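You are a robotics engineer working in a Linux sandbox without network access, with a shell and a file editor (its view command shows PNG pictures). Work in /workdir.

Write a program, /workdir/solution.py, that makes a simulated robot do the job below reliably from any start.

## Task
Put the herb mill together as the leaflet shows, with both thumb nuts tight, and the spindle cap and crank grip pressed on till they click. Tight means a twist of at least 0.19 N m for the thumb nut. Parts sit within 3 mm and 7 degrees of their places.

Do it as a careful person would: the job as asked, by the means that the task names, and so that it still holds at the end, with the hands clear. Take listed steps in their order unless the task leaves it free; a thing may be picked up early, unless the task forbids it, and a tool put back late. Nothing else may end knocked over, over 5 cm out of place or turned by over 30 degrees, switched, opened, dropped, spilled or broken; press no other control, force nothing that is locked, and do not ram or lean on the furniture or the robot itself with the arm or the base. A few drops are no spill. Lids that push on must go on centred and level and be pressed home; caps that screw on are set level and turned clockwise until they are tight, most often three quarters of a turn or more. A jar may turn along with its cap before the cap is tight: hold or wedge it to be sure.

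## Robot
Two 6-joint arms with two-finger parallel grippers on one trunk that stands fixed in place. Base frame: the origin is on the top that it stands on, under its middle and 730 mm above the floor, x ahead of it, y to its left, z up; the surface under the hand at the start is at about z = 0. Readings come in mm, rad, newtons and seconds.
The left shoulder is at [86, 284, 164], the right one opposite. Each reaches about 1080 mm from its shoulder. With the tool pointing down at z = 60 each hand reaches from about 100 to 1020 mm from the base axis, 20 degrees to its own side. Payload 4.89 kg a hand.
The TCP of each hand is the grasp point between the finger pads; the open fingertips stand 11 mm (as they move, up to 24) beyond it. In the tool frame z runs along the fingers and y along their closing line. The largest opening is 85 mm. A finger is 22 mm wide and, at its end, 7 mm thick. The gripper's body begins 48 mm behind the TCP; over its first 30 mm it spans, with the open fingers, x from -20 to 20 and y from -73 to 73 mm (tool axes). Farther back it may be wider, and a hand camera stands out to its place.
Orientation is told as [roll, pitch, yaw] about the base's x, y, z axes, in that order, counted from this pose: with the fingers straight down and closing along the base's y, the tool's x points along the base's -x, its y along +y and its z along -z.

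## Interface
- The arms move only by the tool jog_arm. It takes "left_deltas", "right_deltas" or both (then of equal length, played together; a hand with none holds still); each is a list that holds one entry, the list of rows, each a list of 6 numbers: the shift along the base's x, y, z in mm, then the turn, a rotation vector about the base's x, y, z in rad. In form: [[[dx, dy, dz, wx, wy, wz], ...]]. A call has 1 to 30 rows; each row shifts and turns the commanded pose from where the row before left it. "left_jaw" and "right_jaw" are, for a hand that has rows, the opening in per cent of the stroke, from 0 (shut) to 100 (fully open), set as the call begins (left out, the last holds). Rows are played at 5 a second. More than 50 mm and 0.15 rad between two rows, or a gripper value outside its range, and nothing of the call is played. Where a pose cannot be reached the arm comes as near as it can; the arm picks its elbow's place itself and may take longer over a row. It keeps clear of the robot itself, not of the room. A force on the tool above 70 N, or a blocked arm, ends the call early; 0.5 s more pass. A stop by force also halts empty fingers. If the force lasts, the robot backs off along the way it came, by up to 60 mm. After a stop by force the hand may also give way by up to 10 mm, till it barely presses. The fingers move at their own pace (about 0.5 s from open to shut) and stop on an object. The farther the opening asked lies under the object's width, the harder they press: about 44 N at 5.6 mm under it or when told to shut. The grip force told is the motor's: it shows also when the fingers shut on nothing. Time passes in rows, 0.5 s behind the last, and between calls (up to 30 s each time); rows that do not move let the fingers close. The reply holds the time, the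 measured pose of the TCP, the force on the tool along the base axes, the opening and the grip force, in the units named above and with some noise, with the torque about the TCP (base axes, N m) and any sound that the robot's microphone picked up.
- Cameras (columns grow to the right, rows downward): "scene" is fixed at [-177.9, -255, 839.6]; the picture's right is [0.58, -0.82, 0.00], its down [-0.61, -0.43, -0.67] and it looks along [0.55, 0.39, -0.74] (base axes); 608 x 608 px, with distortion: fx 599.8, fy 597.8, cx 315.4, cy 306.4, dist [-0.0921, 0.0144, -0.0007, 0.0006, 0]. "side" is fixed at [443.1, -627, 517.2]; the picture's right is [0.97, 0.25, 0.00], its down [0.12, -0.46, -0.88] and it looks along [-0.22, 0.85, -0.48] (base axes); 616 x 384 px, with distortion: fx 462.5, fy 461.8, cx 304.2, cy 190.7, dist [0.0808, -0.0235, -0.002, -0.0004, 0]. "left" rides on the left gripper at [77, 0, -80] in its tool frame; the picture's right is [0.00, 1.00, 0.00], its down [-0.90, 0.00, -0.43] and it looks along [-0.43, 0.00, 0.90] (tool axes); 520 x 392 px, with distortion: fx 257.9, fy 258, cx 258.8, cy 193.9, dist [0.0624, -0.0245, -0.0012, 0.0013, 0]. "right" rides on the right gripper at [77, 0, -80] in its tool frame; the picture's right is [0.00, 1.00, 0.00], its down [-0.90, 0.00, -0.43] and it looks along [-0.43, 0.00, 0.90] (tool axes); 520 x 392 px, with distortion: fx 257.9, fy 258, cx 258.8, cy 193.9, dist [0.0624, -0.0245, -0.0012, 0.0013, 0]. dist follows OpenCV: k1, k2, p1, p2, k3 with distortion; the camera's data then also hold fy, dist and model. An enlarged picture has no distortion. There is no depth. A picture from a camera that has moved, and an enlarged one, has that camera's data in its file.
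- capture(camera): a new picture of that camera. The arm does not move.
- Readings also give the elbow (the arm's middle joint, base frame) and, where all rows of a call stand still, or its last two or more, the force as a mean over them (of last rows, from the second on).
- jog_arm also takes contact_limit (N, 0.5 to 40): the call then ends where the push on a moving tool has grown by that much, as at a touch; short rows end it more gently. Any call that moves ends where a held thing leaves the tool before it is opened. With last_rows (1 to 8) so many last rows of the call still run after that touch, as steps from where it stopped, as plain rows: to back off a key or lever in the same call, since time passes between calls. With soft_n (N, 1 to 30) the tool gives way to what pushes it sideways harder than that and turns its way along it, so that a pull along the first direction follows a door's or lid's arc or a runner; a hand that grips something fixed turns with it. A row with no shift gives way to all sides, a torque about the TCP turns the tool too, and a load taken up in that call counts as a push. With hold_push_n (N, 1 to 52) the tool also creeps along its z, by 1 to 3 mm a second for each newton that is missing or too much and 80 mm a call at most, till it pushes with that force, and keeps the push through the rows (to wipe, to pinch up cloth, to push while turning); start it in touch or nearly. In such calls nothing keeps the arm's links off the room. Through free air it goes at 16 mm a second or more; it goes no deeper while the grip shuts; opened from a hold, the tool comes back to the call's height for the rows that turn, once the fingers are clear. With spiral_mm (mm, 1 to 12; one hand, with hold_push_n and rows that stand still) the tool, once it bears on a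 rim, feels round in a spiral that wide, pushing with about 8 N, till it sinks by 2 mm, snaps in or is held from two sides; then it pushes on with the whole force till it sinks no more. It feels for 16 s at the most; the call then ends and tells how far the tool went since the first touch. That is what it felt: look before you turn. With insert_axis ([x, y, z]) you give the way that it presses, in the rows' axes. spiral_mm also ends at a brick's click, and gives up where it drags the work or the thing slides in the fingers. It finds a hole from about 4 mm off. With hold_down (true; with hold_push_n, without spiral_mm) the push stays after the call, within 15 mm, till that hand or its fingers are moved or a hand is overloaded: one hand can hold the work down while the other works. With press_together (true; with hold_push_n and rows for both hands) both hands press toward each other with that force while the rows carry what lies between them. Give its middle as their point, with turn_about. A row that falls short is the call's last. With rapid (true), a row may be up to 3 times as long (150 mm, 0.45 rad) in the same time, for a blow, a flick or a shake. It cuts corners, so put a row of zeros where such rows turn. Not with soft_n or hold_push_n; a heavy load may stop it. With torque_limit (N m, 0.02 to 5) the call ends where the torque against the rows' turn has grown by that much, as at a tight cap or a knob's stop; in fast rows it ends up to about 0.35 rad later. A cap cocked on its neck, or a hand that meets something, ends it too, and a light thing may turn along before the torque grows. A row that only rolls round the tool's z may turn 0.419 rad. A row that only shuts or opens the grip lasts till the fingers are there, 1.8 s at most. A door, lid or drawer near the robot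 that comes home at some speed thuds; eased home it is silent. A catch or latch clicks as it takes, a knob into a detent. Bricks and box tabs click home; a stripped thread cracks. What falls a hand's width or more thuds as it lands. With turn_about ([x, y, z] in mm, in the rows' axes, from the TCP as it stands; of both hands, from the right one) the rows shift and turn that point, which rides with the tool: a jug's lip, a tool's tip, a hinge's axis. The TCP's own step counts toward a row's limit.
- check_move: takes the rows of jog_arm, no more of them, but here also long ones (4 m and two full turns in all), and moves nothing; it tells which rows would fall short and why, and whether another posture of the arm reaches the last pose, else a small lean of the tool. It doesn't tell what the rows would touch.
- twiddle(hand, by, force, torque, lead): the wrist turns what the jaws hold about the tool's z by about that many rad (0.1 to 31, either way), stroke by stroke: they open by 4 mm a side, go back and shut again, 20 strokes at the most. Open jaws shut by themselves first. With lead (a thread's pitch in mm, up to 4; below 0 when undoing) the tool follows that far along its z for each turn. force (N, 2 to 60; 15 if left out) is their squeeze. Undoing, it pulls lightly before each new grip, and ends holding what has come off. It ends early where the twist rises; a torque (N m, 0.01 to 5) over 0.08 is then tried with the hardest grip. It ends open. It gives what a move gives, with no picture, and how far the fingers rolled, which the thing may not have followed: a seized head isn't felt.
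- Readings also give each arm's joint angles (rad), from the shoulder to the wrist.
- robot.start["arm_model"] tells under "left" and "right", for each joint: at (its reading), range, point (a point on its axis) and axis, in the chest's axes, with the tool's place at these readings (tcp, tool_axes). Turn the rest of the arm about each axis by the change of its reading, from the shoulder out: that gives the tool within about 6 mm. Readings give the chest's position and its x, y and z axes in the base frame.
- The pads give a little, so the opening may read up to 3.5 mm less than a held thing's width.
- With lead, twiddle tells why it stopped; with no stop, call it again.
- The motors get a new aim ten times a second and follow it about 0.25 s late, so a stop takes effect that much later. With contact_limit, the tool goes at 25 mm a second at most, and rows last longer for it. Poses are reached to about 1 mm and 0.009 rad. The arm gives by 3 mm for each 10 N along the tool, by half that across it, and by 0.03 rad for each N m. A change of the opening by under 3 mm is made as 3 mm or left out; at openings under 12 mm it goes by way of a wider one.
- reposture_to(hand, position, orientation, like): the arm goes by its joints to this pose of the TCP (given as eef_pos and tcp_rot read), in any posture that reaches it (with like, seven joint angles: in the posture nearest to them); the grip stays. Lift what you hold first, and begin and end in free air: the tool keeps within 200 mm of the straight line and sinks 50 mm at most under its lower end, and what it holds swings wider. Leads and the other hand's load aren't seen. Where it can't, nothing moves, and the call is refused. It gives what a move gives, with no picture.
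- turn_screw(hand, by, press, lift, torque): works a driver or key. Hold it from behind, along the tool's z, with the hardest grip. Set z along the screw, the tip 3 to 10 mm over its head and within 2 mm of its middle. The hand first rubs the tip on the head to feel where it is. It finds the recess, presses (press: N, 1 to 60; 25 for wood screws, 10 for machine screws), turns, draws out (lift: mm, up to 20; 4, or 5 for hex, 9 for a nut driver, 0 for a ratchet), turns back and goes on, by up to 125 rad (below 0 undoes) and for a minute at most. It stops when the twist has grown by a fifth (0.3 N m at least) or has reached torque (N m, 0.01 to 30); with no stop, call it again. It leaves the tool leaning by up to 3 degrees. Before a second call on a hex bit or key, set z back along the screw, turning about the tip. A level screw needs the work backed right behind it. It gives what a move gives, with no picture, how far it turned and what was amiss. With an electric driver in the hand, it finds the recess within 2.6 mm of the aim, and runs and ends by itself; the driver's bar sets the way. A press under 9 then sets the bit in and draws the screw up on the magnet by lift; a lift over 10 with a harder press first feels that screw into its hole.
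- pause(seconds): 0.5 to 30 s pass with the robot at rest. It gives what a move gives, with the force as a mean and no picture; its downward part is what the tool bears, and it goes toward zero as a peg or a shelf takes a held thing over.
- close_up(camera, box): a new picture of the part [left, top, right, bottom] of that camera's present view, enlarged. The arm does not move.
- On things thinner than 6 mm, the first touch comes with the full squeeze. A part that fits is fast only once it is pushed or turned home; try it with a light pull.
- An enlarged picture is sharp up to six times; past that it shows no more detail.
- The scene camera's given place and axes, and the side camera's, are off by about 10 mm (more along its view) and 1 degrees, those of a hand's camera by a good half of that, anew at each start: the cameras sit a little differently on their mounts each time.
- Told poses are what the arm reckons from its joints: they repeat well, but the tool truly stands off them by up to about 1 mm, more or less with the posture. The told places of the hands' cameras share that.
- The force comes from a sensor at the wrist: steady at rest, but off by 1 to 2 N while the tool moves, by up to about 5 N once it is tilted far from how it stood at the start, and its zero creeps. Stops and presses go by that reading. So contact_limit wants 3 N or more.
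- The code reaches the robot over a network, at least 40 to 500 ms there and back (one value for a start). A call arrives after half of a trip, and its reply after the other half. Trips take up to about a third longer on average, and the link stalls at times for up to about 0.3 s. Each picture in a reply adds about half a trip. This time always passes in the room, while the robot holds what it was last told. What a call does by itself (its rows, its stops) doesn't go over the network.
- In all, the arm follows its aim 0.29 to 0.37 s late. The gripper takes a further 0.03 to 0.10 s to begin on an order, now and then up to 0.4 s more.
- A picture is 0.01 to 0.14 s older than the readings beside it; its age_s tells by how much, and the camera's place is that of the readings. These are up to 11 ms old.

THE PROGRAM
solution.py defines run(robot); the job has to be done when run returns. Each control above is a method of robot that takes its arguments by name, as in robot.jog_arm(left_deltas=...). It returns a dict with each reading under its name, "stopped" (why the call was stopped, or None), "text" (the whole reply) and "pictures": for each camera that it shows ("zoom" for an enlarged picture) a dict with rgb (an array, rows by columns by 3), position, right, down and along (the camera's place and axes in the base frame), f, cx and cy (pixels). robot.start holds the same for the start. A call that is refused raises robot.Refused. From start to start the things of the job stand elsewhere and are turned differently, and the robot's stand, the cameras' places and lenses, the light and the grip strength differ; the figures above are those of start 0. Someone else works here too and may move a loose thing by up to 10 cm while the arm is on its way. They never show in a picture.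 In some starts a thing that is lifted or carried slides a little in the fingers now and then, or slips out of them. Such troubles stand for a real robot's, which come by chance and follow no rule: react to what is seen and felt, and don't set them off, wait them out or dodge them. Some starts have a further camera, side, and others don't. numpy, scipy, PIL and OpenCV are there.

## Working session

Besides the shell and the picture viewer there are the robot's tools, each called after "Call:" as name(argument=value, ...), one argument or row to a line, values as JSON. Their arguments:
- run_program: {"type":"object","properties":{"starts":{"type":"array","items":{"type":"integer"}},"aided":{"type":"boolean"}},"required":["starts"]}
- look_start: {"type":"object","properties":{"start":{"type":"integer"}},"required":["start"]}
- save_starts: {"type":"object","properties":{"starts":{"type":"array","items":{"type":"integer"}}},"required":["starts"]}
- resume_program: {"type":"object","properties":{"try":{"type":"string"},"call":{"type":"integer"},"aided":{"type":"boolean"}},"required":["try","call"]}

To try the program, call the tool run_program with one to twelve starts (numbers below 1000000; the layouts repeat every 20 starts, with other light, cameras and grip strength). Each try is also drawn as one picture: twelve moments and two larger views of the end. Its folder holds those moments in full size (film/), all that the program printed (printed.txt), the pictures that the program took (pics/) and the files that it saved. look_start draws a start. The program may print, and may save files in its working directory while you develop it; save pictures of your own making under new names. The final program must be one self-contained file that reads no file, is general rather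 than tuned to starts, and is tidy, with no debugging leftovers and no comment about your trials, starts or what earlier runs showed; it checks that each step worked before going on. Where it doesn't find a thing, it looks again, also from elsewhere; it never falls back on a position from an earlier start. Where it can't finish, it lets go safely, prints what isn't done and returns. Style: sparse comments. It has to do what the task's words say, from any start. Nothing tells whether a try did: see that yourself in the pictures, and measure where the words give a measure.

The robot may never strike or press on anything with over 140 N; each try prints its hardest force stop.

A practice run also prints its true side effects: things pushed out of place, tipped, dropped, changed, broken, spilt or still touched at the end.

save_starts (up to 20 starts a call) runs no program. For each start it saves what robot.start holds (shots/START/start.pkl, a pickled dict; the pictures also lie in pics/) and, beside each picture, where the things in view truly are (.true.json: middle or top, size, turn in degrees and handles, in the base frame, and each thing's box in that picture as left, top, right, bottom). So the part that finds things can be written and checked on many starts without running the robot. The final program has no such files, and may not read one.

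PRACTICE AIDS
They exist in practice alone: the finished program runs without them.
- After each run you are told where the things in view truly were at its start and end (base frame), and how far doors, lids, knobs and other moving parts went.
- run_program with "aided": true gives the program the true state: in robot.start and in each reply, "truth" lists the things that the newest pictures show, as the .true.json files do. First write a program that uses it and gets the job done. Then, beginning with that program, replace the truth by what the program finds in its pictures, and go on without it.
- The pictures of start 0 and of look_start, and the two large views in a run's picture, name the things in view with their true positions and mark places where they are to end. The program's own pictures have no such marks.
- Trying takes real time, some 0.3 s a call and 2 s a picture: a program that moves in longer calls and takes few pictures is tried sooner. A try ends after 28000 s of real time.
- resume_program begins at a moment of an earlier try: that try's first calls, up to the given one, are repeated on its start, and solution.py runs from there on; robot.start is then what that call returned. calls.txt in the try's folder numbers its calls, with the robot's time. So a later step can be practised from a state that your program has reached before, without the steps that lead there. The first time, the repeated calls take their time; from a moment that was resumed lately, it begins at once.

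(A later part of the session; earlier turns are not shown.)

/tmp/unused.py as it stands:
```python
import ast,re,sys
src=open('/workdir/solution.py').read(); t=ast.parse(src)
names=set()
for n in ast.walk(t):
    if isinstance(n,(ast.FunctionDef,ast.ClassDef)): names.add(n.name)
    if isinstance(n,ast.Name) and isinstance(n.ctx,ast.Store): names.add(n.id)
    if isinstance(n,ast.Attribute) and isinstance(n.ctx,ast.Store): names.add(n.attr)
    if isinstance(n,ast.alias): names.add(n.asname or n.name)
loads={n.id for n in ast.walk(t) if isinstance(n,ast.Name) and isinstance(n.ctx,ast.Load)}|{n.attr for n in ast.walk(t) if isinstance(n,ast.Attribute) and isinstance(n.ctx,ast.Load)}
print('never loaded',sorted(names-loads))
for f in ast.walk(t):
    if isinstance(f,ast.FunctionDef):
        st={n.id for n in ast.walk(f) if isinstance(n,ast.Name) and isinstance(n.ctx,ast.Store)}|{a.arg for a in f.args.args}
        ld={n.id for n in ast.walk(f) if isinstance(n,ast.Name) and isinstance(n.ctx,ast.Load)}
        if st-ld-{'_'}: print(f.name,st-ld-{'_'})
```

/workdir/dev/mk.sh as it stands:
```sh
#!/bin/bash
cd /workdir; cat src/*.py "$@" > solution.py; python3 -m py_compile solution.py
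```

```bash
cd /workdir && dev/mk.sh && awk 'length>120' src/*.py; python3 /tmp/unused.py; cat dev/all.sh; dev/all.sh 2>&1 | tail -30; rm -rf /tmp/src_v5; cp -r src /tmp/src_v5
```

```text
never loaded ['_', '__init__', 'run']
#!/bin/bash
cd /workdir; L=${@:-$(seq 0 19)}; export OMP_NUM_THREADS=1 OPENBLAS_NUM_THREADS=1
echo $L | tr ' ' '\n' | xargs -P2 -I{} sh -c 'timeout 150 python3 dev/dry.py $FLAG {} > /tmp/dry{}.txt 2>&1'
for n in $L; do uniq /tmp/dry$n.txt | grep -v "is together" | sed 's/Not done.*//; s/few(37):approach:housing//' | tr '\n' ' ' | cut -c1-420; echo; done
--- 5 The nut took a twist of 0.35 N m.    clock 496 calls 232 cpu 15 pitch:drawer:35 out:drawer>320,-70 pitch:nut:8 out:nut>230,170 PINCH lean90 head0 

--- 6 The nut took a twist of 0.35 N m.    clock 504 calls 233 cpu 16 pitch:ring:15 out:ring>170,170 out:cone>170,80 PINCH lean90 head0 

--- 7 The nut took a twist of 0.35 N m.    clock 528 calls 250 cpu 19 pitch:ring:25 out:ring>320,260 pitch:drawer:25 out:drawer>170,80 pitch:cone:45 out:cone>170,-130 pitch:spring:15 out:spring>320,350 PINCH lean90 head0 

--- 8 The nut took a twist of 0.35 N m.    clock 528 calls 250 cpu 17 pitch:ring:15 out:ring>440,290 pitch:drawer:15 out:drawer>260,230 out:nut>260,110 out:cone>230,20 PINCH lean90 head-30 

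--- 9 The nut took a twist of 0.35 N m.    clock 514 calls 241 cpu 16 pitch:ring:25 out:ring>440,350 pitch:drawer:25 out:drawer>230,-40 pitch:spring:15 out:spring>170,80 PINCH lean90 head80 

--- 10 The nut took a twist of 0.35 N m.    clock 587 calls 266 cpu 18 pitch:drawer:25 out:drawer>470,350 pitch:nut:15 out:nut>290,260 pitch:cone:25 out:cone>200,80 TURN80 TURN163 TURN-180 PINCH lean90 head0 TURN-98 TURN-14 TURN-0 

--- 11 The nut took a twist of 0.35 N m.    clock 603 calls 272 cpu 23 pitch:ring:15 out:ring>380,350 out:crank>200,50 pitch:drawer:15 out:drawer>260,260 out:cap>320,-70 pitch:spring:25 out:spring>170,-100 pitch:grip:25 out:grip>230,-160 PINCH lean90 head-70 

--- 12 The nut took a twist of 0.35 N m.    clock 504 calls 241 cpu 18 pitch:ring:25 out:ring>320,260 pitch:drawer:35 out:drawer>320,410 pitch:spring:25 out:spring>410,350 PINCH lean90 head-0 

--- 13 The nut took a twist of 0.35 N m.    clock 570 calls 264 cpu 25 site[-144.   90.    0.] pitch:ring:35 out:ring>320,200 pitch:drawer:35 out:drawer>440,170 pitch:cone:35 out:cone>290,290 out:spring>290,-130 pitch:housing:25 PINCH lean90 head-110 

--- 14 The nut took a twist of 0.35 N m.    clock 563 calls 254 cpu 18 out:hopper>380,-100 pitch:drawer:35 out:drawer>350,230 pitch:cone:25 out:cone>200,50 pitch:spring:8 out:spring>260,-10 PINCH lean90 head-110 

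--- 15 The nut took a twist of 0.35 N m.    clock 495 calls 232 cpu 14 pitch:ring:8 out:ring>260,200 out:spring>350,170 PINCH lean90 head90 

--- 16 The nut took a twist of 0.35 N m.    clock 506 calls 234 cpu 15 pitch:ring:8 out:ring>290,320 pitch:crank:8 out:crank>290,-70 PINCH lean90 head0 

--- 17 The nut took a twist of 0.35 N m.    clock 554 calls 252 cpu 19 pitch:drawer:8 out:drawer>380,410 pitch:nut:8 out:nut>290,20 pitch:cone:35 out:cone>380,20 pitch:spring:8 out:spring>320,320 PINCH lean90 head0 

--- 18 The nut took a twist of 0.35 N m.    clock 626 calls 273 cpu 22 site[ 22. -46.   0.] out:crank>320,50 pitch:drawer:8 out:drawer>320,410 out:nut>380,140 pitch:spring:8 out:spring>470,260 PINCH lean90 head20 

--- 19 The nut took a twist of 0.35 N m.    clock 518 calls 237 cpu 15 site[ 24. -12.   0.] out:spring>350,50 PINCH lean90 head-20 
```

```bash
cd /workdir && dev/mk.sh dev/log.py
```

```text
(no output)
```

Call:
run_program(
  starts=[150,151,152,153,154,155,156,157,158,159],
)

```text
start 150: the program ran to its end; ended at 1119 s after 643 calls; force stops 0; side effects: none; picture: runs/051_start150/film.png
truly, at the start (base frame, mm): mill housing middle [362.0, 98.0, 52.0], turned 82.0 degrees; catch drawer middle [436.0, 427.0, 19.0], turned -107.0 degrees; spindle middle [403.0, 243.0, 59.0], turned -68.0 degrees; burr spring middle [252.0, 142.0, 6.0], turned -131.0 degrees; cone burr middle [190.0, 286.0, 10.0], turned -23.0 degrees; ring burr middle [371.0, 332.0, 15.0], turned -55.0 degrees; hopper middle [418.0, -115.0, 21.0], turned 91.0 degrees; crank middle [298.0, -144.0, 10.0], turned 91.0 degrees; thumb nut middle [208.0, 203.0, 11.0], turned -121.0 degrees; thumb nut middle [237.0, -177.0, 11.0], turned -121.0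 degrees; spindle cap middle [506.0, -200.0, 8.0], turned -157.0 degrees; crank grip middle [195.0, -4.0, 16.0], turned 139.0 degrees; leaflet middle [630.0, 46.0, 133.0], turned -89.0 degrees; spindle stand middle [403.0, 243.0, 15.0], turned -68.0 degrees; cornflower tea packet middle [460.0, -272.0, 10.0], turned -90.0 degrees; marigold tea packet middle [360.0, -272.0, 10.0], turned -90.0 degrees
truly, at the end (base frame, mm): mill housing middle [362.0, 98.0, 52.0], turned 82.0 degrees; catch drawer middle [367.0, 98.0, 29.0], turned 82.0 degrees; spindle middle [350.0, 100.0, 103.0], turned -95.0 degrees; burr spring middle [350.0, 100.0, 72.0], turned -131.0 degrees; cone burr middle [349.0, 100.0, 88.0], turned -58.0 degrees; ring burr middle [350.0, 100.0, 75.0], turned -47.0 degrees; hopper middle [349.0, 100.0, 111.0], turned 82.0 degrees; crank middle [354.0, 135.0, 144.0], turned 82.0 degrees; thumb nut middle [341.0, 39.0, 105.0], turned -136.0 degrees; thumb nut middle [358.0, 162.0, 105.0], turned -109.0 degrees; spindle cap middle [350.0, 101.0, 156.0], turned 33.0 degrees; crank grip middle [359.0, 171.0, 154.0], turned 146.0 degrees; cream mailer left back ear middle [411.0, -425.0, 2.0], turned to 0.0 degrees (shut 90.0, open 0.0); cream mailer back wall middle [412.0, -540.0, 2.0], turned to -0.0 degrees (shut 90.0, open 0.0); cream mailer middle [327.0, -540.0, 2.0], turned -90.0 degrees; cream mailer left outer wall middle [327.0, -418.0, 2.0], turned to -0.0 degrees (shut 90.0, open 0.0)
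truly, parts that move: cream mailer left back ear turns from 90 (shut) to 0 (open) degrees: 0 at the start, 0 to 0 on the way, 0 at the end; cream mailer back wall turns from 90 (shut) to 0 (open) degrees: -0 at the start, -0 to -0 on the way, -0 at the end; cream mailer left outer wall turns from 90 (shut) to 0 (open) degrees: -0 at the start, -0 to -0 on the way, -0 at the end; cream mailer left inner wall turns from 90 (shut) to 0 (open) degrees: 0 at the start, 0 to 0 on the way, 0 at the end; cream mailer left wall top turns from 90 (shut) to 0 (open) degrees: 0 at the start, 0 to 0 on the way, 0 at the end; cream mailer left lid wing turns from 90 (shut) to 0 (open) degrees: 0 at the start, 0 to 0 on the way, 0 at the end
The nut took a twist of 0.34 N m.
The nut took a twist of 0.35 N m.
The herb mill is together.

start 151: the program ran to its end; ended at 542 s after 360 calls; force stops 0; side effects: none; picture: runs/051_start151/film.png
truly, at the start (base frame, mm): mill housing middle [350.0, 109.0, 52.0], turned -16.0 degrees; catch drawer middle [193.0, 387.0, 19.0], turned -92.0 degrees; spindle middle [411.0, 244.0, 59.0], turned -80.0 degrees; burr spring middle [155.0, 222.0, 6.0], turned -103.0 degrees; cone burr middle [228.0, -48.0, 10.0], turned 125.0 degrees; ring burr middle [371.0, 401.0, 15.0], turned -153.0 degrees; hopper middle [373.0, -174.0, 21.0], turned 22.0 degrees; crank middle [179.0, 70.0, 10.0], turned -174.0 degrees; thumb nut middle [389.0, -35.0, 11.0], turned 150.0 degrees; thumb nut middle [475.0, -44.0, 11.0], turned 87.0 degrees; spindle cap middle [337.0, -22.0, 8.0], turned 115.0 degrees; crank grip middle [94.0, -53.0, 16.0], turned 128.0 degrees; leaflet middle [681.0, -540.0, 148.0], turned -90.0 degrees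; cornflower tea packet middle [460.0, -272.0, 10.0], turned -90.0 degrees; leaflet middle [610.0, 98.0, 133.0], turned -89.0 degrees; spindle stand middle [411.0, 244.0, 15.0], turned -80.0 degrees
truly, at the end (base frame, mm): mill housing middle [350.0, 109.0, 52.0], turned -16.0 degrees; catch drawer middle [247.0, 250.0, 26.0], turned -46.0 degrees; spindle middle [411.0, 244.0, 59.0], turned -80.0 degrees; burr spring middle [248.0, 212.0, 6.0], turned -104.0 degrees; cone burr middle [228.0, -48.0, 10.0], turned 125.0 degrees; ring burr middle [380.0, 350.0, 15.0], turned -153.0 degrees; hopper middle [373.0, -174.0, 21.0], turned 22.0 degrees; crank middle [166.0, 50.0, 10.0], turned 180.0 degrees; thumb nut middle [389.0, -35.0, 11.0], turned 150.0 degrees; thumb nut middle [475.0, -44.0, 11.0], turned 87.0 degrees; spindle cap middle [321.0, -70.0, 8.0], turned 115.0 degrees; crank grip middle [94.0, -53.0, 16.0], turned 128.0 degrees; cream mailer left back ear middle [411.0, -425.0, 2.0], turned to 0.0 degrees (shut 90.0, open 0.0); cream mailer back wall middle [413.0, -540.0, 2.0], turned to -0.0 degrees (shut 90.0, open 0.0); cream mailer middle [327.0, -540.0, 2.0], turned -90.0 degrees; cream mailer left outer wall middle [327.0, -417.0, 2.0], turned to -0.0 degrees (shut 90.0, open 0.0)
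truly, parts that move: cream mailer left back ear turns from 90 (shut) to 0 (open) degrees: 0 at the start, 0 to 0 on the way, 0 at the end; cream mailer back wall turns from 90 (shut) to 0 (open) degrees: -0 at the start, -0 to -0 on the way, -0 at the end; cream mailer left outer wall turns from 90 (shut) to 0 (open) degrees: -0 at the start, -0 to -0 on the way, -0 at the end; cream mailer left inner wall turns from 90 (shut) to 0 (open) degrees: 0 at the start, 0 to 0 on the way, 0 at the end; cream mailer left wall top turns from 90 (shut) to 0 (open) degrees: 0 at the start, 0 to 0 on the way, 0 at the end; cream mailer left lid wing turns from 90 (shut) to 0 (open) degrees: 0 at the start, 0 to 0 on the way, 0 at the end
Trying again: the drawer has shifted in the fingers
Stopped while making room: the spring is nowhere to be seen. Not done: making room, fitting the drawer, fitting the spindle, fitting the spring, fitting the cone, fitting the ring, fitting the hopper, fitting the nut, fitting the nut, fitting the crank, fitting the grip, fitting the cap, pointing the crank

start 152: the program ran to its end; ended at 1045 s after 588 calls; force stops 0; side effects: none; picture: runs/051_start152/film.png
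truly, at the start (base frame, mm): mill housing middle [333.0, 86.0, 52.0], turned -74.0 degrees; catch drawer middle [189.0, 321.0, 19.0], turned -158.0 degrees; spindle middle [472.0, 260.0, 59.0], turned -119.0 degrees; burr spring middle [489.0, 435.0, 6.0], turned 35.0 degrees; cone burr middle [458.0, 144.0, 10.0], turned -89.0 degrees; ring burr middle [117.0, 147.0, 15.0], turned 93.0 degrees; hopper middle [478.0, -31.0, 21.0], turned -97.0 degrees; crank middle [272.0, -122.0, 10.0], turned 162.0 degrees; thumb nut middle [160.0, -148.0, 11.0], turned 114.0 degrees; thumb nut middle [392.0, -177.0, 11.0], turned 53.0 degrees; spindle cap middle [175.0, 47.0, 8.0], turned 19.0 degrees; crank grip middle [199.0, -36.0, 16.0], turned 64.0 degrees; spindle stand middle [472.0, 260.0, 15.0], turned -119.0 degrees; leaflet middle [635.0, 79.0, 133.0], turned -90.0 degrees; cornflower tea packet middle [460.0, -272.0, 10.0], turned -90.0 degrees; marigold tea packet middle [360.0, -272.0, 10.0], turned -90.0 degrees
truly, at the end (base frame, mm): mill housing middle [333.0, 86.0, 52.0], turned -74.0 degrees; catch drawer middle [328.0, 83.0, 29.0], turned -74.0 degrees; spindle middle [345.0, 88.0, 103.0], turned -162.0 degrees; burr spring middle [346.0, 89.0, 72.0], turned 40.0 degrees; cone burr middle [346.0, 89.0, 88.0], turned -94.0 degrees; ring burr middle [345.0, 89.0, 75.0], turned 93.0 degrees; hopper middle [345.0, 89.0, 111.0], turned -74.0 degrees; crank middle [356.0, 55.0, 144.0], turned -72.0 degrees; thumb nut middle [328.0, 149.0, 105.0], turned 124.0 degrees; thumb nut middle [362.0, 29.0, 105.0], turned -5.0 degrees; spindle cap middle [346.0, 88.0, 156.0], turned 20.0 degrees; crank grip middle [367.0, 20.0, 153.0], turned 69.0 degrees; cream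 mailer left back ear middle [411.0, -425.0, 2.0], turned to 0.0 degrees (shut 90.0, open 0.0); cream mailer back wall middle [413.0, -540.0, 2.0], turned to -0.0 degrees (shut 90.0, open 0.0); cream mailer middle [327.0, -540.0, 2.0], turned -90.0 degrees; cream mailer left outer wall middle [327.0, -417.0, 2.0], turned to -0.0 degrees (shut 90.0, open 0.0)
truly, parts that move: cream mailer left back ear turns from 90 (shut) to 0 (open) degrees: 0 at the start, 0 to 0 on the way, 0 at the end; cream mailer back wall turns from 90 (shut) to 0 (open) degrees: -0 at the start, -0 to -0 on the way, -0 at the end; cream mailer left outer wall turns from 90 (shut) to 0 (open) degrees: -0 at the start, -0 to -0 on the way, -0 at the end; cream mailer left inner wall turns from 90 (shut) to 0 (open) degrees: 0 at the start, 0 to 0 on the way, 0 at the end
The nut took a twist of 0.35 N m.
The nut took a twist of 0.33 N m.
The herb mill is together.

start 153: the program ran to its end; ended at 1149 s after 757 calls; force stops 0; side effects: none; picture: runs/051_start153/film.png
truly, at the start (base frame, mm): mill housing middle [142.0, 128.0, 52.0], turned 167.0 degrees; catch drawer middle [186.0, 268.0, 19.0], turned 94.0 degrees; spindle middle [381.0, 314.0, 59.0], turned -71.0 degrees; burr spring middle [318.0, -26.0, 6.0], turned 132.0 degrees; cone burr middle [285.0, 457.0, 10.0], turned -45.0 degrees; ring burr middle [212.0, 425.0, 15.0], turned 138.0 degrees; hopper middle [478.0, -152.0, 21.0], turned -92.0 degrees; crank middle [407.0, 77.0, 10.0], turned -135.0 degrees; thumb nut middle [385.0, -138.0, 11.0], turned 74.0 degrees; thumb nut middle [404.0, -12.0, 11.0], turned -16.0 degrees; spindle cap middle [233.0, -172.0, 8.0], turned 3.0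 degrees; crank grip middle [458.0, -27.0, 16.0], turned -130.0 degrees; cornflower tea packet middle [460.0, -272.0, 10.0], turned -90.0 degrees; leaflet middle [631.0, 109.0, 133.0], turned -90.0 degrees; spindle stand middle [381.0, 314.0, 15.0], turned -71.0 degrees; marigold tea packet middle [360.0, -272.0, 10.0], turned -90.0 degrees
truly, at the end (base frame, mm): mill housing middle [265.0, 6.0, 52.0], turned 160.0 degrees; catch drawer middle [267.0, 11.0, 29.0], turned 160.0 degrees; spindle middle [260.0, -6.0, 103.0], turned -108.0 degrees; burr spring middle [261.0, -6.0, 72.0], turned 111.0 degrees; cone burr middle [261.0, -6.0, 88.0], turned -41.0 degrees; ring burr middle [261.0, -6.0, 75.0], turned 132.0 degrees; hopper middle [260.0, -6.0, 111.0], turned -20.0 degrees; crank middle [227.0, 4.0, 144.0], turned 162.0 degrees; thumb nut middle [202.0, 15.0, 105.0], turned 50.0 degrees; thumb nut middle [319.0, -28.0, 105.0], turned -44.0 degrees; spindle cap middle [259.0, -6.0, 156.0], turned -3.0 degrees; crank grip middle [192.0, 16.0, 153.0], turned -135.0 degrees; cream mailer left back ear middle [411.0, -425.0, 2.0], turned to 0.0 degrees (shut 90.0, open 0.0); cream mailer back wall middle [413.0, -540.0, 2.0], turned to -0.0 degrees (shut 90.0, open 0.0); cream mailer middle [327.0, -540.0, 2.0], turned -90.0 degrees; cream mailer left outer wall middle [327.0, -417.0, 2.0], turned to -0.0 degrees (shut 90.0, open 0.0)
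truly, parts that move: cream mailer left back ear turns from 90 (shut) to 0 (open) degrees: 0 at the start, 0 to 0 on the way, 0 at the end; cream mailer back wall turns from 90 (shut) to 0 (open) degrees: -0 at the start, -0 to -0 on the way, -0 at the end; cream mailer left outer wall turns from 90 (shut) to 0 (open) degrees: -0 at the start, -0 to -0 on the way, -0 at the end; cream mailer left inner wall turns from 90 (shut) to 0 (open) degrees: 0 at the start, 0 to 0 on the way, 0 at the end; cream mailer left wall top turns from 90 (shut) to 0 (open) degrees: 0 at the start, 0 to 0 on the way, 0 at the end
Trying again: the housing slipped out of the fingers
Trying again: the nut slipped out of the fingers
The nut took a twist of 0.30 N m.
The nut took a twist of 0.32 N m.
The herb mill is together.

start 154: the program ran to its end; ended at 421 s after 338 calls; force stops 0; side effects: none; picture: runs/051_start154/film.png
truly, at the start (base frame, mm): mill housing middle [374.0, 90.0, 52.0], turned 34.0 degrees; catch drawer middle [523.0, 420.0, 19.0], turned 50.0 degrees; spindle middle [412.0, 307.0, 59.0], turned -74.0 degrees; burr spring middle [229.0, 230.0, 6.0], turned 126.0 degrees; cone burr middle [136.0, 187.0, 10.0], turned -163.0 degrees; ring burr middle [322.0, 345.0, 15.0], turned -21.0 degrees; hopper middle [394.0, -114.0, 21.0], turned 79.0 degrees; crank middle [117.0, -6.0, 10.0], turned 132.0 degrees; thumb nut middle [227.0, -140.0, 11.0], turned -45.0 degrees; thumb nut middle [157.0, -137.0, 11.0], turned 33.0 degrees; spindle cap middle [218.0, 129.0, 8.0], turned -89.0 degrees; crank grip middle [218.0, -71.0, 16.0], turned 158.0 degrees; cornflower tea packet middle [460.0, -272.0, 10.0], turned -90.0 degrees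; leaflet middle [629.0, 100.0, 133.0], turned -90.0 degrees; leaflet middle [680.0, -540.0, 148.0], turned -90.0 degrees; cream mailer left lid wing middle [497.0, -437.0, 2.0], turned to 0.0 degrees (shut 90.0, open 0.0)
truly, at the end (base frame, mm): mill housing middle [374.0, 90.0, 52.0], turned 34.0 degrees; catch drawer middle [265.0, 230.0, 25.0], turned 90.0 degrees; spindle middle [412.0, 307.0, 59.0], turned -74.0 degrees; cone burr middle [230.0, 50.0, 10.0], turned -172.0 degrees; ring burr middle [322.0, 345.0, 15.0], turned -21.0 degrees; hopper middle [381.0, -130.0, 21.0], turned 90.0 degrees; crank middle [117.0, -6.0, 10.0], turned 132.0 degrees; thumb nut middle [227.0, -140.0, 11.0], turned -45.0 degrees; thumb nut middle [157.0, -137.0, 11.0], turned 33.0 degrees; spindle cap middle [218.0, 129.0, 8.0], turned -89.0 degrees; crank grip middle [218.0, -71.0, 16.0], turned 158.0 degrees; lavender tea packet middle [260.0, -272.0, 10.0], turned -90.0 degrees; marigold tea packet middle [360.0, -272.0, 10.0], turned -90.0 degrees; cream mailer left inner wall middle [327.0, -353.0, 2.0], turned to 0.0 degrees (shut 90.0, open 0.0); cream mailer left wall top middle [327.0, -385.0, 2.0], turned to 0.0 degrees (shut 90.0, open 0.0); cornflower tea packet middle [460.0, -272.0, 10.0], turned -90.0 degrees
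truly, parts that move: cream mailer left lid wing turns from 90 (shut) to 0 (open) degrees: 0 at the start, 0 to 0 on the way, 0 at the end; cream mailer left back ear turns from 90 (shut) to 0 (open) degrees: 0 at the start, 0 to 0 on the way, 0 at the end; cream mailer back wall turns from 90 (shut) to 0 (open) degrees: -0 at the start, -0 to -0 on the way, -0 at the end; cream mailer left outer wall turns from 90 (shut) to 0 (open) degrees: -0 at the start, -0 to -0 on the way, -0 at the end; cream mailer left inner wall turns from 90 (shut) to 0 (open) degrees: 0 at the start, 0 to 0 on the way, 0 at the end; cream mailer left wall top turns from 90 (shut) to 0 (open) degrees: 0 at the start, 0 to 0 on the way, 0 at the end; cream mailer left front ear turns from 90 (shut) to 0 (open) degrees: -0 at the start, -0 to -0 on the way, -0 at the end
Stopped while making room: the spring is nowhere to be seen. Not done: making room, fitting the drawer, fitting the spindle, fitting the spring, fitting the cone, fitting the ring, fitting the hopper, fitting the nut, fitting the nut, fitting the crank, fitting the grip, fitting the cap, pointing the crank

start 155: the program ran to its end; ended at 1043 s after 610 calls; force stops 0; side effects: none; picture: runs/051_start155/film.png
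truly, at the start (base frame, mm): mill housing middle [389.0, 19.0, 52.0], turned -175.0 degrees; catch drawer middle [334.0, 326.0, 19.0], turned -166.0 degrees; spindle middle [533.0, 251.0, 59.0], turned -75.0 degrees; cone burr middle [640.0, 316.0, 10.0], turned 171.0 degrees; ring burr middle [216.0, 267.0, 15.0], turned -130.0 degrees; hopper middle [439.0, -155.0, 21.0], turned -70.0 degrees; crank middle [172.0, -21.0, 10.0], turned 58.0 degrees; thumb nut middle [96.0, -122.0, 11.0], turned 123.0 degrees; thumb nut middle [239.0, -14.0, 11.0], turned -57.0 degrees; spindle cap middle [246.0, 87.0, 8.0], turned 105.0 degrees; crank grip middle [178.0, -166.0, 16.0], turned -17.0 degrees; leaflet middle [680.0, -540.0, 148.0], turned -90.0 degrees; cornflower tea packet middle [460.0, -272.0, 10.0], turned -90.0 degrees; cream mailer left lid wing middle [497.0, -437.0, 2.0], turned to 0.0 degrees (shut 90.0, open 0.0); spindle stand middle [533.0, 251.0, 15.0], turned -75.0 degrees; cream mailer left back ear middle [411.0, -425.0, 2.0], turned to 0.0 degrees (shut 90.0, open 0.0)
truly, at the end (base frame, mm): mill housing middle [389.0, 19.0, 52.0], turned -175.0 degrees; catch drawer middle [389.0, 24.0, 29.0], turned -175.0 degrees; spindle middle [389.0, 6.0, 103.0], turned -85.0 degrees; cone burr middle [389.0, 6.0, 88.0], turned -164.0 degrees; ring burr middle [390.0, 6.0, 75.0], turned -126.0 degrees; hopper middle [390.0, 6.0, 111.0], turned 5.0 degrees; crank middle [355.0, 3.0, 144.0], turned -175.0 degrees; thumb nut middle [451.0, 12.0, 105.0], turned 103.0 degrees; thumb nut middle [328.0, 1.0, 105.0], turned -76.0 degrees; spindle cap middle [389.0, 6.0, 156.0], turned 110.0 degrees; crank grip middle [318.0, -1.0, 153.0], turned -10.0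 degrees; cream mailer left back ear middle [411.0, -425.0, 2.0], turned to 0.0 degrees (shut 90.0, open 0.0); cream mailer back wall middle [412.0, -540.0, 2.0], turned to -0.0 degrees (shut 90.0, open 0.0); cream mailer middle [327.0, -540.0, 2.0], turned -90.0 degrees; cream mailer left outer wall middle [327.0, -418.0, 2.0], turned to -0.0 degrees (shut 90.0, open 0.0); cream mailer left wall top middle [327.0, -385.0, 2.0], turned to 0.0 degrees (shut 90.0, open 0.0)
truly, parts that move: cream mailer left lid wing turns from 90 (shut) to 0 (open) degrees: 0 at the start, 0 to 0 on the way, 0 at the end; cream mailer left back ear turns from 90 (shut) to 0 (open) degrees: 0 at the start, 0 to 0 on the way, 0 at the end; cream mailer back wall turns from 90 (shut) to 0 (open) degrees: -0 at the start, -0 to -0 on the way, -0 at the end; cream mailer left outer wall turns from 90 (shut) to 0 (open) degrees: -0 at the start, -0 to -0 on the way, -0 at the end; cream mailer left wall top turns from 90 (shut) to 0 (open) degrees: 0 at the start, 0 to 0 on the way, 0 at the end; cream mailer left inner wall turns from 90 (shut) to 0 (open) degrees: 0 at the start, 0 to 0 on the way, 0 at the end
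Trying again: the cone is no longer where it was
The nut took a twist of 0.34 N m.
The nut took a twist of 0.37 N m.
The herb mill is together.

start 156: the program ran to its end; ended at 913 s after 557 calls; force stops 0; side effects: none; picture: runs/051_start156/film.png
truly, at the start (base frame, mm): mill housing middle [386.0, 161.0, 52.0], turned -90.0 degrees; catch drawer middle [236.0, 187.0, 19.0], turned -138.0 degrees; spindle middle [410.0, 289.0, 59.0], turned -77.0 degrees; burr spring middle [178.0, 45.0, 6.0], turned -15.0 degrees; cone burr middle [376.0, 381.0, 10.0], turned -162.0 degrees; ring burr middle [304.0, 379.0, 15.0], turned -53.0 degrees; hopper middle [379.0, 10.0, 21.0], turned -19.0 degrees; crank middle [100.0, 61.0, 10.0], turned 118.0 degrees; thumb nut middle [153.0, -22.0, 11.0], turned -44.0 degrees; thumb nut middle [209.0, -25.0, 11.0], turned 112.0 degrees; spindle cap middle [168.0, -133.0, 8.0], turned 12.0 degrees; crank grip middle [395.0, -117.0, 16.0], turned 121.0 degrees; leaflet middle [625.0, 50.0, 133.0], turned -89.0 degrees; cornflower tea packet middle [460.0, -222.0, 10.0], turned -90.0 degrees; marigold tea packet middle [360.0, -222.0, 10.0], turned -90.0 degrees; spindle stand middle [410.0, 289.0, 15.0], turned -77.0 degrees
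truly, at the end (base frame, mm): mill housing middle [385.0, 161.0, 52.0], turned -90.0 degrees; catch drawer middle [380.0, 160.0, 29.0], turned -90.0 degrees; spindle middle [398.0, 160.0, 103.0], turned -89.0 degrees; burr spring middle [398.0, 161.0, 72.0], turned -15.0 degrees; cone burr middle [398.0, 161.0, 88.0], turned -169.0 degrees; ring burr middle [398.0, 161.0, 75.0], turned -54.0 degrees; hopper middle [398.0, 161.0, 111.0], turned -90.0 degrees; crank middle [399.0, 126.0, 144.0], turned -89.0 degrees; thumb nut middle [398.0, 99.0, 105.0], turned -51.0 degrees; thumb nut middle [397.0, 223.0, 105.0], turned 90.0 degrees; spindle cap middle [399.0, 160.0, 156.0], turned 12.0 degrees; crank grip middle [400.0, 89.0, 153.0], turned 123.0 degrees; cream mailer back wall middle [412.0, -490.0, 2.0], turned to -0.0 degrees (shut 90.0, open 0.0); cream mailer middle [327.0, -490.0, 2.0], turned -90.0 degrees; cream mailer lid middle [496.0, -490.0, 2.0], turned to -0.0 degrees (shut 90.0, open 0.0); cream mailer left back ear middle [411.0, -375.0, 2.0], turned to 0.0 degrees (shut 90.0, open 0.0)
truly, parts that move: cream mailer back wall turns from 90 (shut) to 0 (open) degrees: -0 at the start, -0 to -0 on the way, -0 at the end; cream mailer lid turns from 90 (shut) to 0 (open) degrees: -0 at the start, -0 to -0 on the way, -0 at the end; cream mailer left back ear turns from 90 (shut) to 0 (open) degrees: 0 at the start, 0 to 0 on the way, 0 at the end; cream mailer left inner wall turns from 90 (shut) to 0 (open) degrees: 0 at the start, 0 to 0 on the way, 0 at the end; cream mailer left wall top turns from 90 (shut) to 0 (open) degrees: 0 at the start, 0 to 0 on the way, 0 at the end; cream mailer left front ear turns from 90 (shut) to 0 (open) degrees: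 -0 at the start, -0 to -0 on the way, -0 at the end
The nut took a twist of 0.33 N m.
The nut took a twist of 0.36 N m.
The herb mill is together.

start 157: the program ran to its end; ended at 1288 s after 684 calls; force stops 0; side effects: none; picture: runs/051_start157/film.png
truly, at the start (base frame, mm): mill housing middle [314.0, 170.0, 52.0], turned -92.0 degrees; catch drawer middle [353.0, 513.0, 19.0], turned 84.0 degrees; spindle middle [405.0, 310.0, 59.0], turned -91.0 degrees; burr spring middle [289.0, 365.0, 6.0], turned -23.0 degrees; cone burr middle [84.0, 245.0, 10.0], turned -98.0 degrees; ring burr middle [468.0, 419.0, 15.0], turned 101.0 degrees; hopper middle [367.0, -84.0, 21.0], turned -155.0 degrees; crank middle [134.0, 54.0, 10.0], turned -57.0 degrees; thumb nut middle [212.0, 8.0, 11.0], turned -172.0 degrees; thumb nut middle [196.0, 237.0, 11.0], turned -18.0 degrees; spindle cap middle [260.0, -51.0, 8.0], turned -74.0 degrees; crank grip middle [166.0, -44.0, 16.0], turned -94.0 degrees; leaflet middle [572.0, 155.0, 133.0], turned -89.0 degrees; spindle stand middle [405.0, 310.0, 15.0], turned -91.0 degrees; cornflower tea packet middle [410.0, -222.0, 10.0], turned -90.0 degrees; marigold tea packet middle [310.0, -222.0, 10.0], turned -90.0 degrees
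truly, at the end (base frame, mm): mill housing middle [314.0, 172.0, 52.0], turned -93.0 degrees; catch drawer middle [308.0, 171.0, 29.0], turned -93.0 degrees; spindle middle [326.0, 171.0, 103.0], turned -92.0 degrees; burr spring middle [326.0, 171.0, 72.0], turned -28.0 degrees; cone burr middle [326.0, 171.0, 88.0], turned -87.0 degrees; ring burr middle [326.0, 171.0, 75.0], turned 99.0 degrees; hopper middle [326.0, 171.0, 111.0], turned -93.0 degrees; crank middle [324.0, 136.0, 144.0], turned -93.0 degrees; thumb nut middle [323.0, 109.0, 105.0], turned -153.0 degrees; thumb nut middle [330.0, 233.0, 105.0], turned -26.0 degrees; spindle cap middle [326.0, 170.0, 156.0], turned -80.0 degrees; crank grip middle [323.0, 100.0, 153.0], turned -106.0 degrees; cream mailer back wall middle [363.0, -490.0, 2.0], turned to -0.0 degrees (shut 90.0, open 0.0); cream mailer lid middle [446.0, -490.0, 2.0], turned to -0.0 degrees (shut 90.0, open 0.0); leaflet middle [631.0, -490.0, 148.0], turned -90.0 degrees; cream mailer left back ear middle [361.0, -375.0, 2.0], turned to 0.0 degrees (shut 90.0, open 0.0)
truly, parts that move: cream mailer back wall turns from 90 (shut) to 0 (open) degrees: -0 at the start, -0 to -0 on the way, -0 at the end; cream mailer lid turns from 90 (shut) to 0 (open) degrees: -0 at the start, -0 to -0 on the way, -0 at the end; cream mailer left back ear turns from 90 (shut) to 0 (open) degrees: 0 at the start, 0 to 0 on the way, 0 at the end; cream mailer left inner wall turns from 90 (shut) to 0 (open) degrees: 0 at the start, 0 to 0 on the way, 0 at the end; cream mailer left wall top turns from 90 (shut) to 0 (open) degrees: 0 at the start, 0 to 0 on the way, 0 at the end
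Trying again: the drawer slipped out of the fingers
Trying again: the drawer has shifted in the fingers
Trying again: the drawer has shifted in the fingers
The nut took a twist of 0.34 N m.
The nut took a twist of 0.32 N m.
The herb mill is together.

start 158: the program ran to its end; ended at 1456 s after 783 calls; force stops 0; side effects: none; picture: runs/051_start158/film.png
truly, at the start (base frame, mm): mill housing middle [191.0, 237.0, 52.0], turned 20.0 degrees; catch drawer middle [280.0, 432.0, 19.0], turned -89.0 degrees; spindle middle [416.0, 350.0, 59.0], turned -74.0 degrees; burr spring middle [452.0, 523.0, 6.0], turned -65.0 degrees; cone burr middle [310.0, 562.0, 10.0], turned 158.0 degrees; ring burr middle [369.0, 226.0, 15.0], turned 108.0 degrees; hopper middle [156.0, 21.0, 21.0], turned -31.0 degrees; crank middle [310.0, 70.0, 10.0], turned -139.0 degrees; thumb nut middle [413.0, 15.0, 11.0], turned -95.0 degrees; thumb nut middle [179.0, 117.0, 11.0], turned -177.0 degrees; spindle cap middle [439.0, 189.0, 8.0], turned 113.0 degrees; crank grip middle [408.0, 63.0, 16.0], turned -34.0 degrees; leaflet middle [633.0, 201.0, 133.0], turned -90.0 degrees; cornflower tea packet middle [460.0, -172.0, 10.0], turned -90.0 degrees; spindle stand middle [416.0, 350.0, 15.0], turned -74.0 degrees; marigold tea packet middle [360.0, -172.0, 10.0], turned -90.0 degrees
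truly, at the end (base frame, mm): mill housing middle [226.0, 205.0, 52.0], turned 28.0 degrees; catch drawer middle [229.0, 200.0, 29.0], turned 28.0 degrees; spindle middle [221.0, 216.0, 103.0], turned -63.0 degrees; burr spring middle [221.0, 215.0, 72.0], turned -25.0 degrees; cone burr middle [221.0, 216.0, 88.0], turned 158.0 degrees; ring burr middle [220.0, 215.0, 75.0], turned 107.0 degrees; hopper middle [221.0, 216.0, 111.0], turned 28.0 degrees; crank middle [253.0, 232.0, 143.0], turned 27.0 degrees; thumb nut middle [275.0, 245.0, 105.0], turned -166.0 degrees; thumb nut middle [166.0, 187.0, 105.0], turned 148.0 degrees; spindle cap middle [223.0, 217.0, 156.0], turned 111.0 degrees; crank grip middle [285.0, 249.0, 152.0], turned -40.0 degrees; cream mailer back wall middle [413.0, -440.0, 2.0], turned to -0.0 degrees (shut 90.0, open 0.0); cream mailer middle [327.0, -440.0, 2.0], turned -90.0 degrees; cream mailer right back ear middle [411.0, -555.0, 2.0], turned to 0.0 degrees (shut 90.0, open 0.0); cream mailer right outer wall middle [327.0, -563.0, 2.0], turned to -0.0 degrees (shut 90.0, open 0.0)
truly, parts that move: cream mailer lid turns from 90 (shut) to 0 (open) degrees: -0 at the start, -0 to -0 on the way, -0 at the end; cream mailer left back ear turns from 90 (shut) to 0 (open) degrees: 0 at the start, 0 to 0 on the way, 0 at the end; cream mailer left outer wall turns from 90 (shut) to 0 (open) degrees: -0 at the start, -0 to -0 on the way, -0 at the end; cream mailer left lid wing turns from 90 (shut) to 0 (open) degrees: 0 at the start, 0 to 0 on the way, 0 at the end; cream mailer left inner wall turns from 90 (shut) to 0 (open) degrees: 0 at the start, 0 to 0 on the way, 0 at the end; cream mailer back wall turns from 90 (shut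) to 0 (open) degrees: -0 at the start, -0 to -0 on the way, -0 at the end; cream mailer right outer wall turns from 90 (shut) to 0 (open) degrees: -0 at the start, -0 to -0 on the way, -0 at the end; cream mailer left wall top turns from 90 (shut) to 0 (open) degrees: 0 at the start, 0 to 0 on the way, 0 at the end
Trying again: the drawer has shifted in the fingers
Trying again: the drawer did not go into its opening
Trying again: the cone slipped out of the fingers
The nut took a twist of 0.33 N m.
Trying again: the nut slipped out of the fingers
The nut took a twist of 0.34 N m.
The herb mill is together.

start 159: the program ran to its end; ended at 1164 s after 618 calls; force stops 0; side effects: none; picture: runs/051_start159/film.png
truly, at the start (base frame, mm): mill housing middle [241.0, 189.0, 52.0], turned -37.0 degrees; catch drawer middle [303.0, 347.0, 19.0], turned 88.0 degrees; spindle middle [463.0, 376.0, 59.0], turned -98.0 degrees; burr spring middle [237.0, 53.0, 6.0], turned 55.0 degrees; cone burr middle [302.0, 551.0, 10.0], turned -84.0 degrees; ring burr middle [353.0, 450.0, 15.0], turned 34.0 degrees; hopper middle [423.0, 136.0, 21.0], turned -76.0 degrees; crank middle [297.0, -14.0, 10.0], turned 145.0 degrees; thumb nut middle [103.0, 72.0, 11.0], turned -86.0 degrees; thumb nut middle [316.0, -105.0, 11.0], turned 71.0 degrees; spindle cap middle [506.0, 0.0, 8.0], turned -14.0 degrees; crank grip middle [436.0, -37.0, 16.0], turned 70.0 degrees; leaflet middle [634.0, 235.0, 133.0], turned -90.0 degrees; cornflower tea packet middle [460.0, -172.0, 10.0], turned -90.0 degrees; spindle stand middle [463.0, 376.0, 15.0], turned -98.0 degrees; marigold tea packet middle [360.0, -172.0, 10.0], turned -90.0 degrees
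truly, at the end (base frame, mm): mill housing middle [249.0, 174.0, 52.0], turned -42.0 degrees; catch drawer middle [246.0, 169.0, 29.0], turned -42.0 degrees; spindle middle [258.0, 183.0, 103.0], turned -131.0 degrees; burr spring middle [257.0, 182.0, 72.0], turned 51.0 degrees; cone burr middle [258.0, 183.0, 88.0], turned -92.0 degrees; ring burr middle [257.0, 183.0, 75.0], turned 37.0 degrees; hopper middle [258.0, 183.0, 111.0], turned -42.0 degrees; crank middle [284.0, 159.0, 144.0], turned -41.0 degrees; thumb nut middle [303.0, 142.0, 105.0], turned -104.0 degrees; thumb nut middle [211.0, 225.0, 105.0], turned 48.0 degrees; spindle cap middle [259.0, 182.0, 156.0], turned -11.0 degrees; crank grip middle [312.0, 135.0, 153.0], turned 69.0 degrees; cream mailer back wall middle [412.0, -440.0, 2.0], turned to -0.0 degrees (shut 90.0, open 0.0); cream mailer middle [327.0, -440.0, 2.0], turned -90.0 degrees; cream mailer right back ear middle [411.0, -555.0, 2.0], turned to 0.0 degrees (shut 90.0, open 0.0); cream mailer right outer wall middle [327.0, -563.0, 2.0], turned to -0.0 degrees (shut 90.0, open 0.0)
truly, parts that move: cream mailer back wall turns from 90 (shut) to 0 (open) degrees: -0 at the start, -0 to -0 on the way, -0 at the end; cream mailer lid turns from 90 (shut) to 0 (open) degrees: -0 at the start, -0 to -0 on the way, -0 at the end; cream mailer front wall turns from 90 (shut) to 0 (open) degrees: 0 at the start, 0 to 0 on the way, 0 at the end; cream mailer left inner wall turns from 90 (shut) to 0 (open) degrees: 0 at the start, 0 to 0 on the way, 0 at the end; cream mailer right back ear turns from 90 (shut) to 0 (open) degrees: 0 at the start, 0 to 0 on the way, 0 at the end; cream mailer right outer wall turns from 90 (shut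) to 0 (open) degrees: -0 at the start, -0 to -0 on the way, -0 at the end
The nut took a twist of 0.31 N m.
The nut took a twist of 0.30 N m.
The herb mill is together.
```

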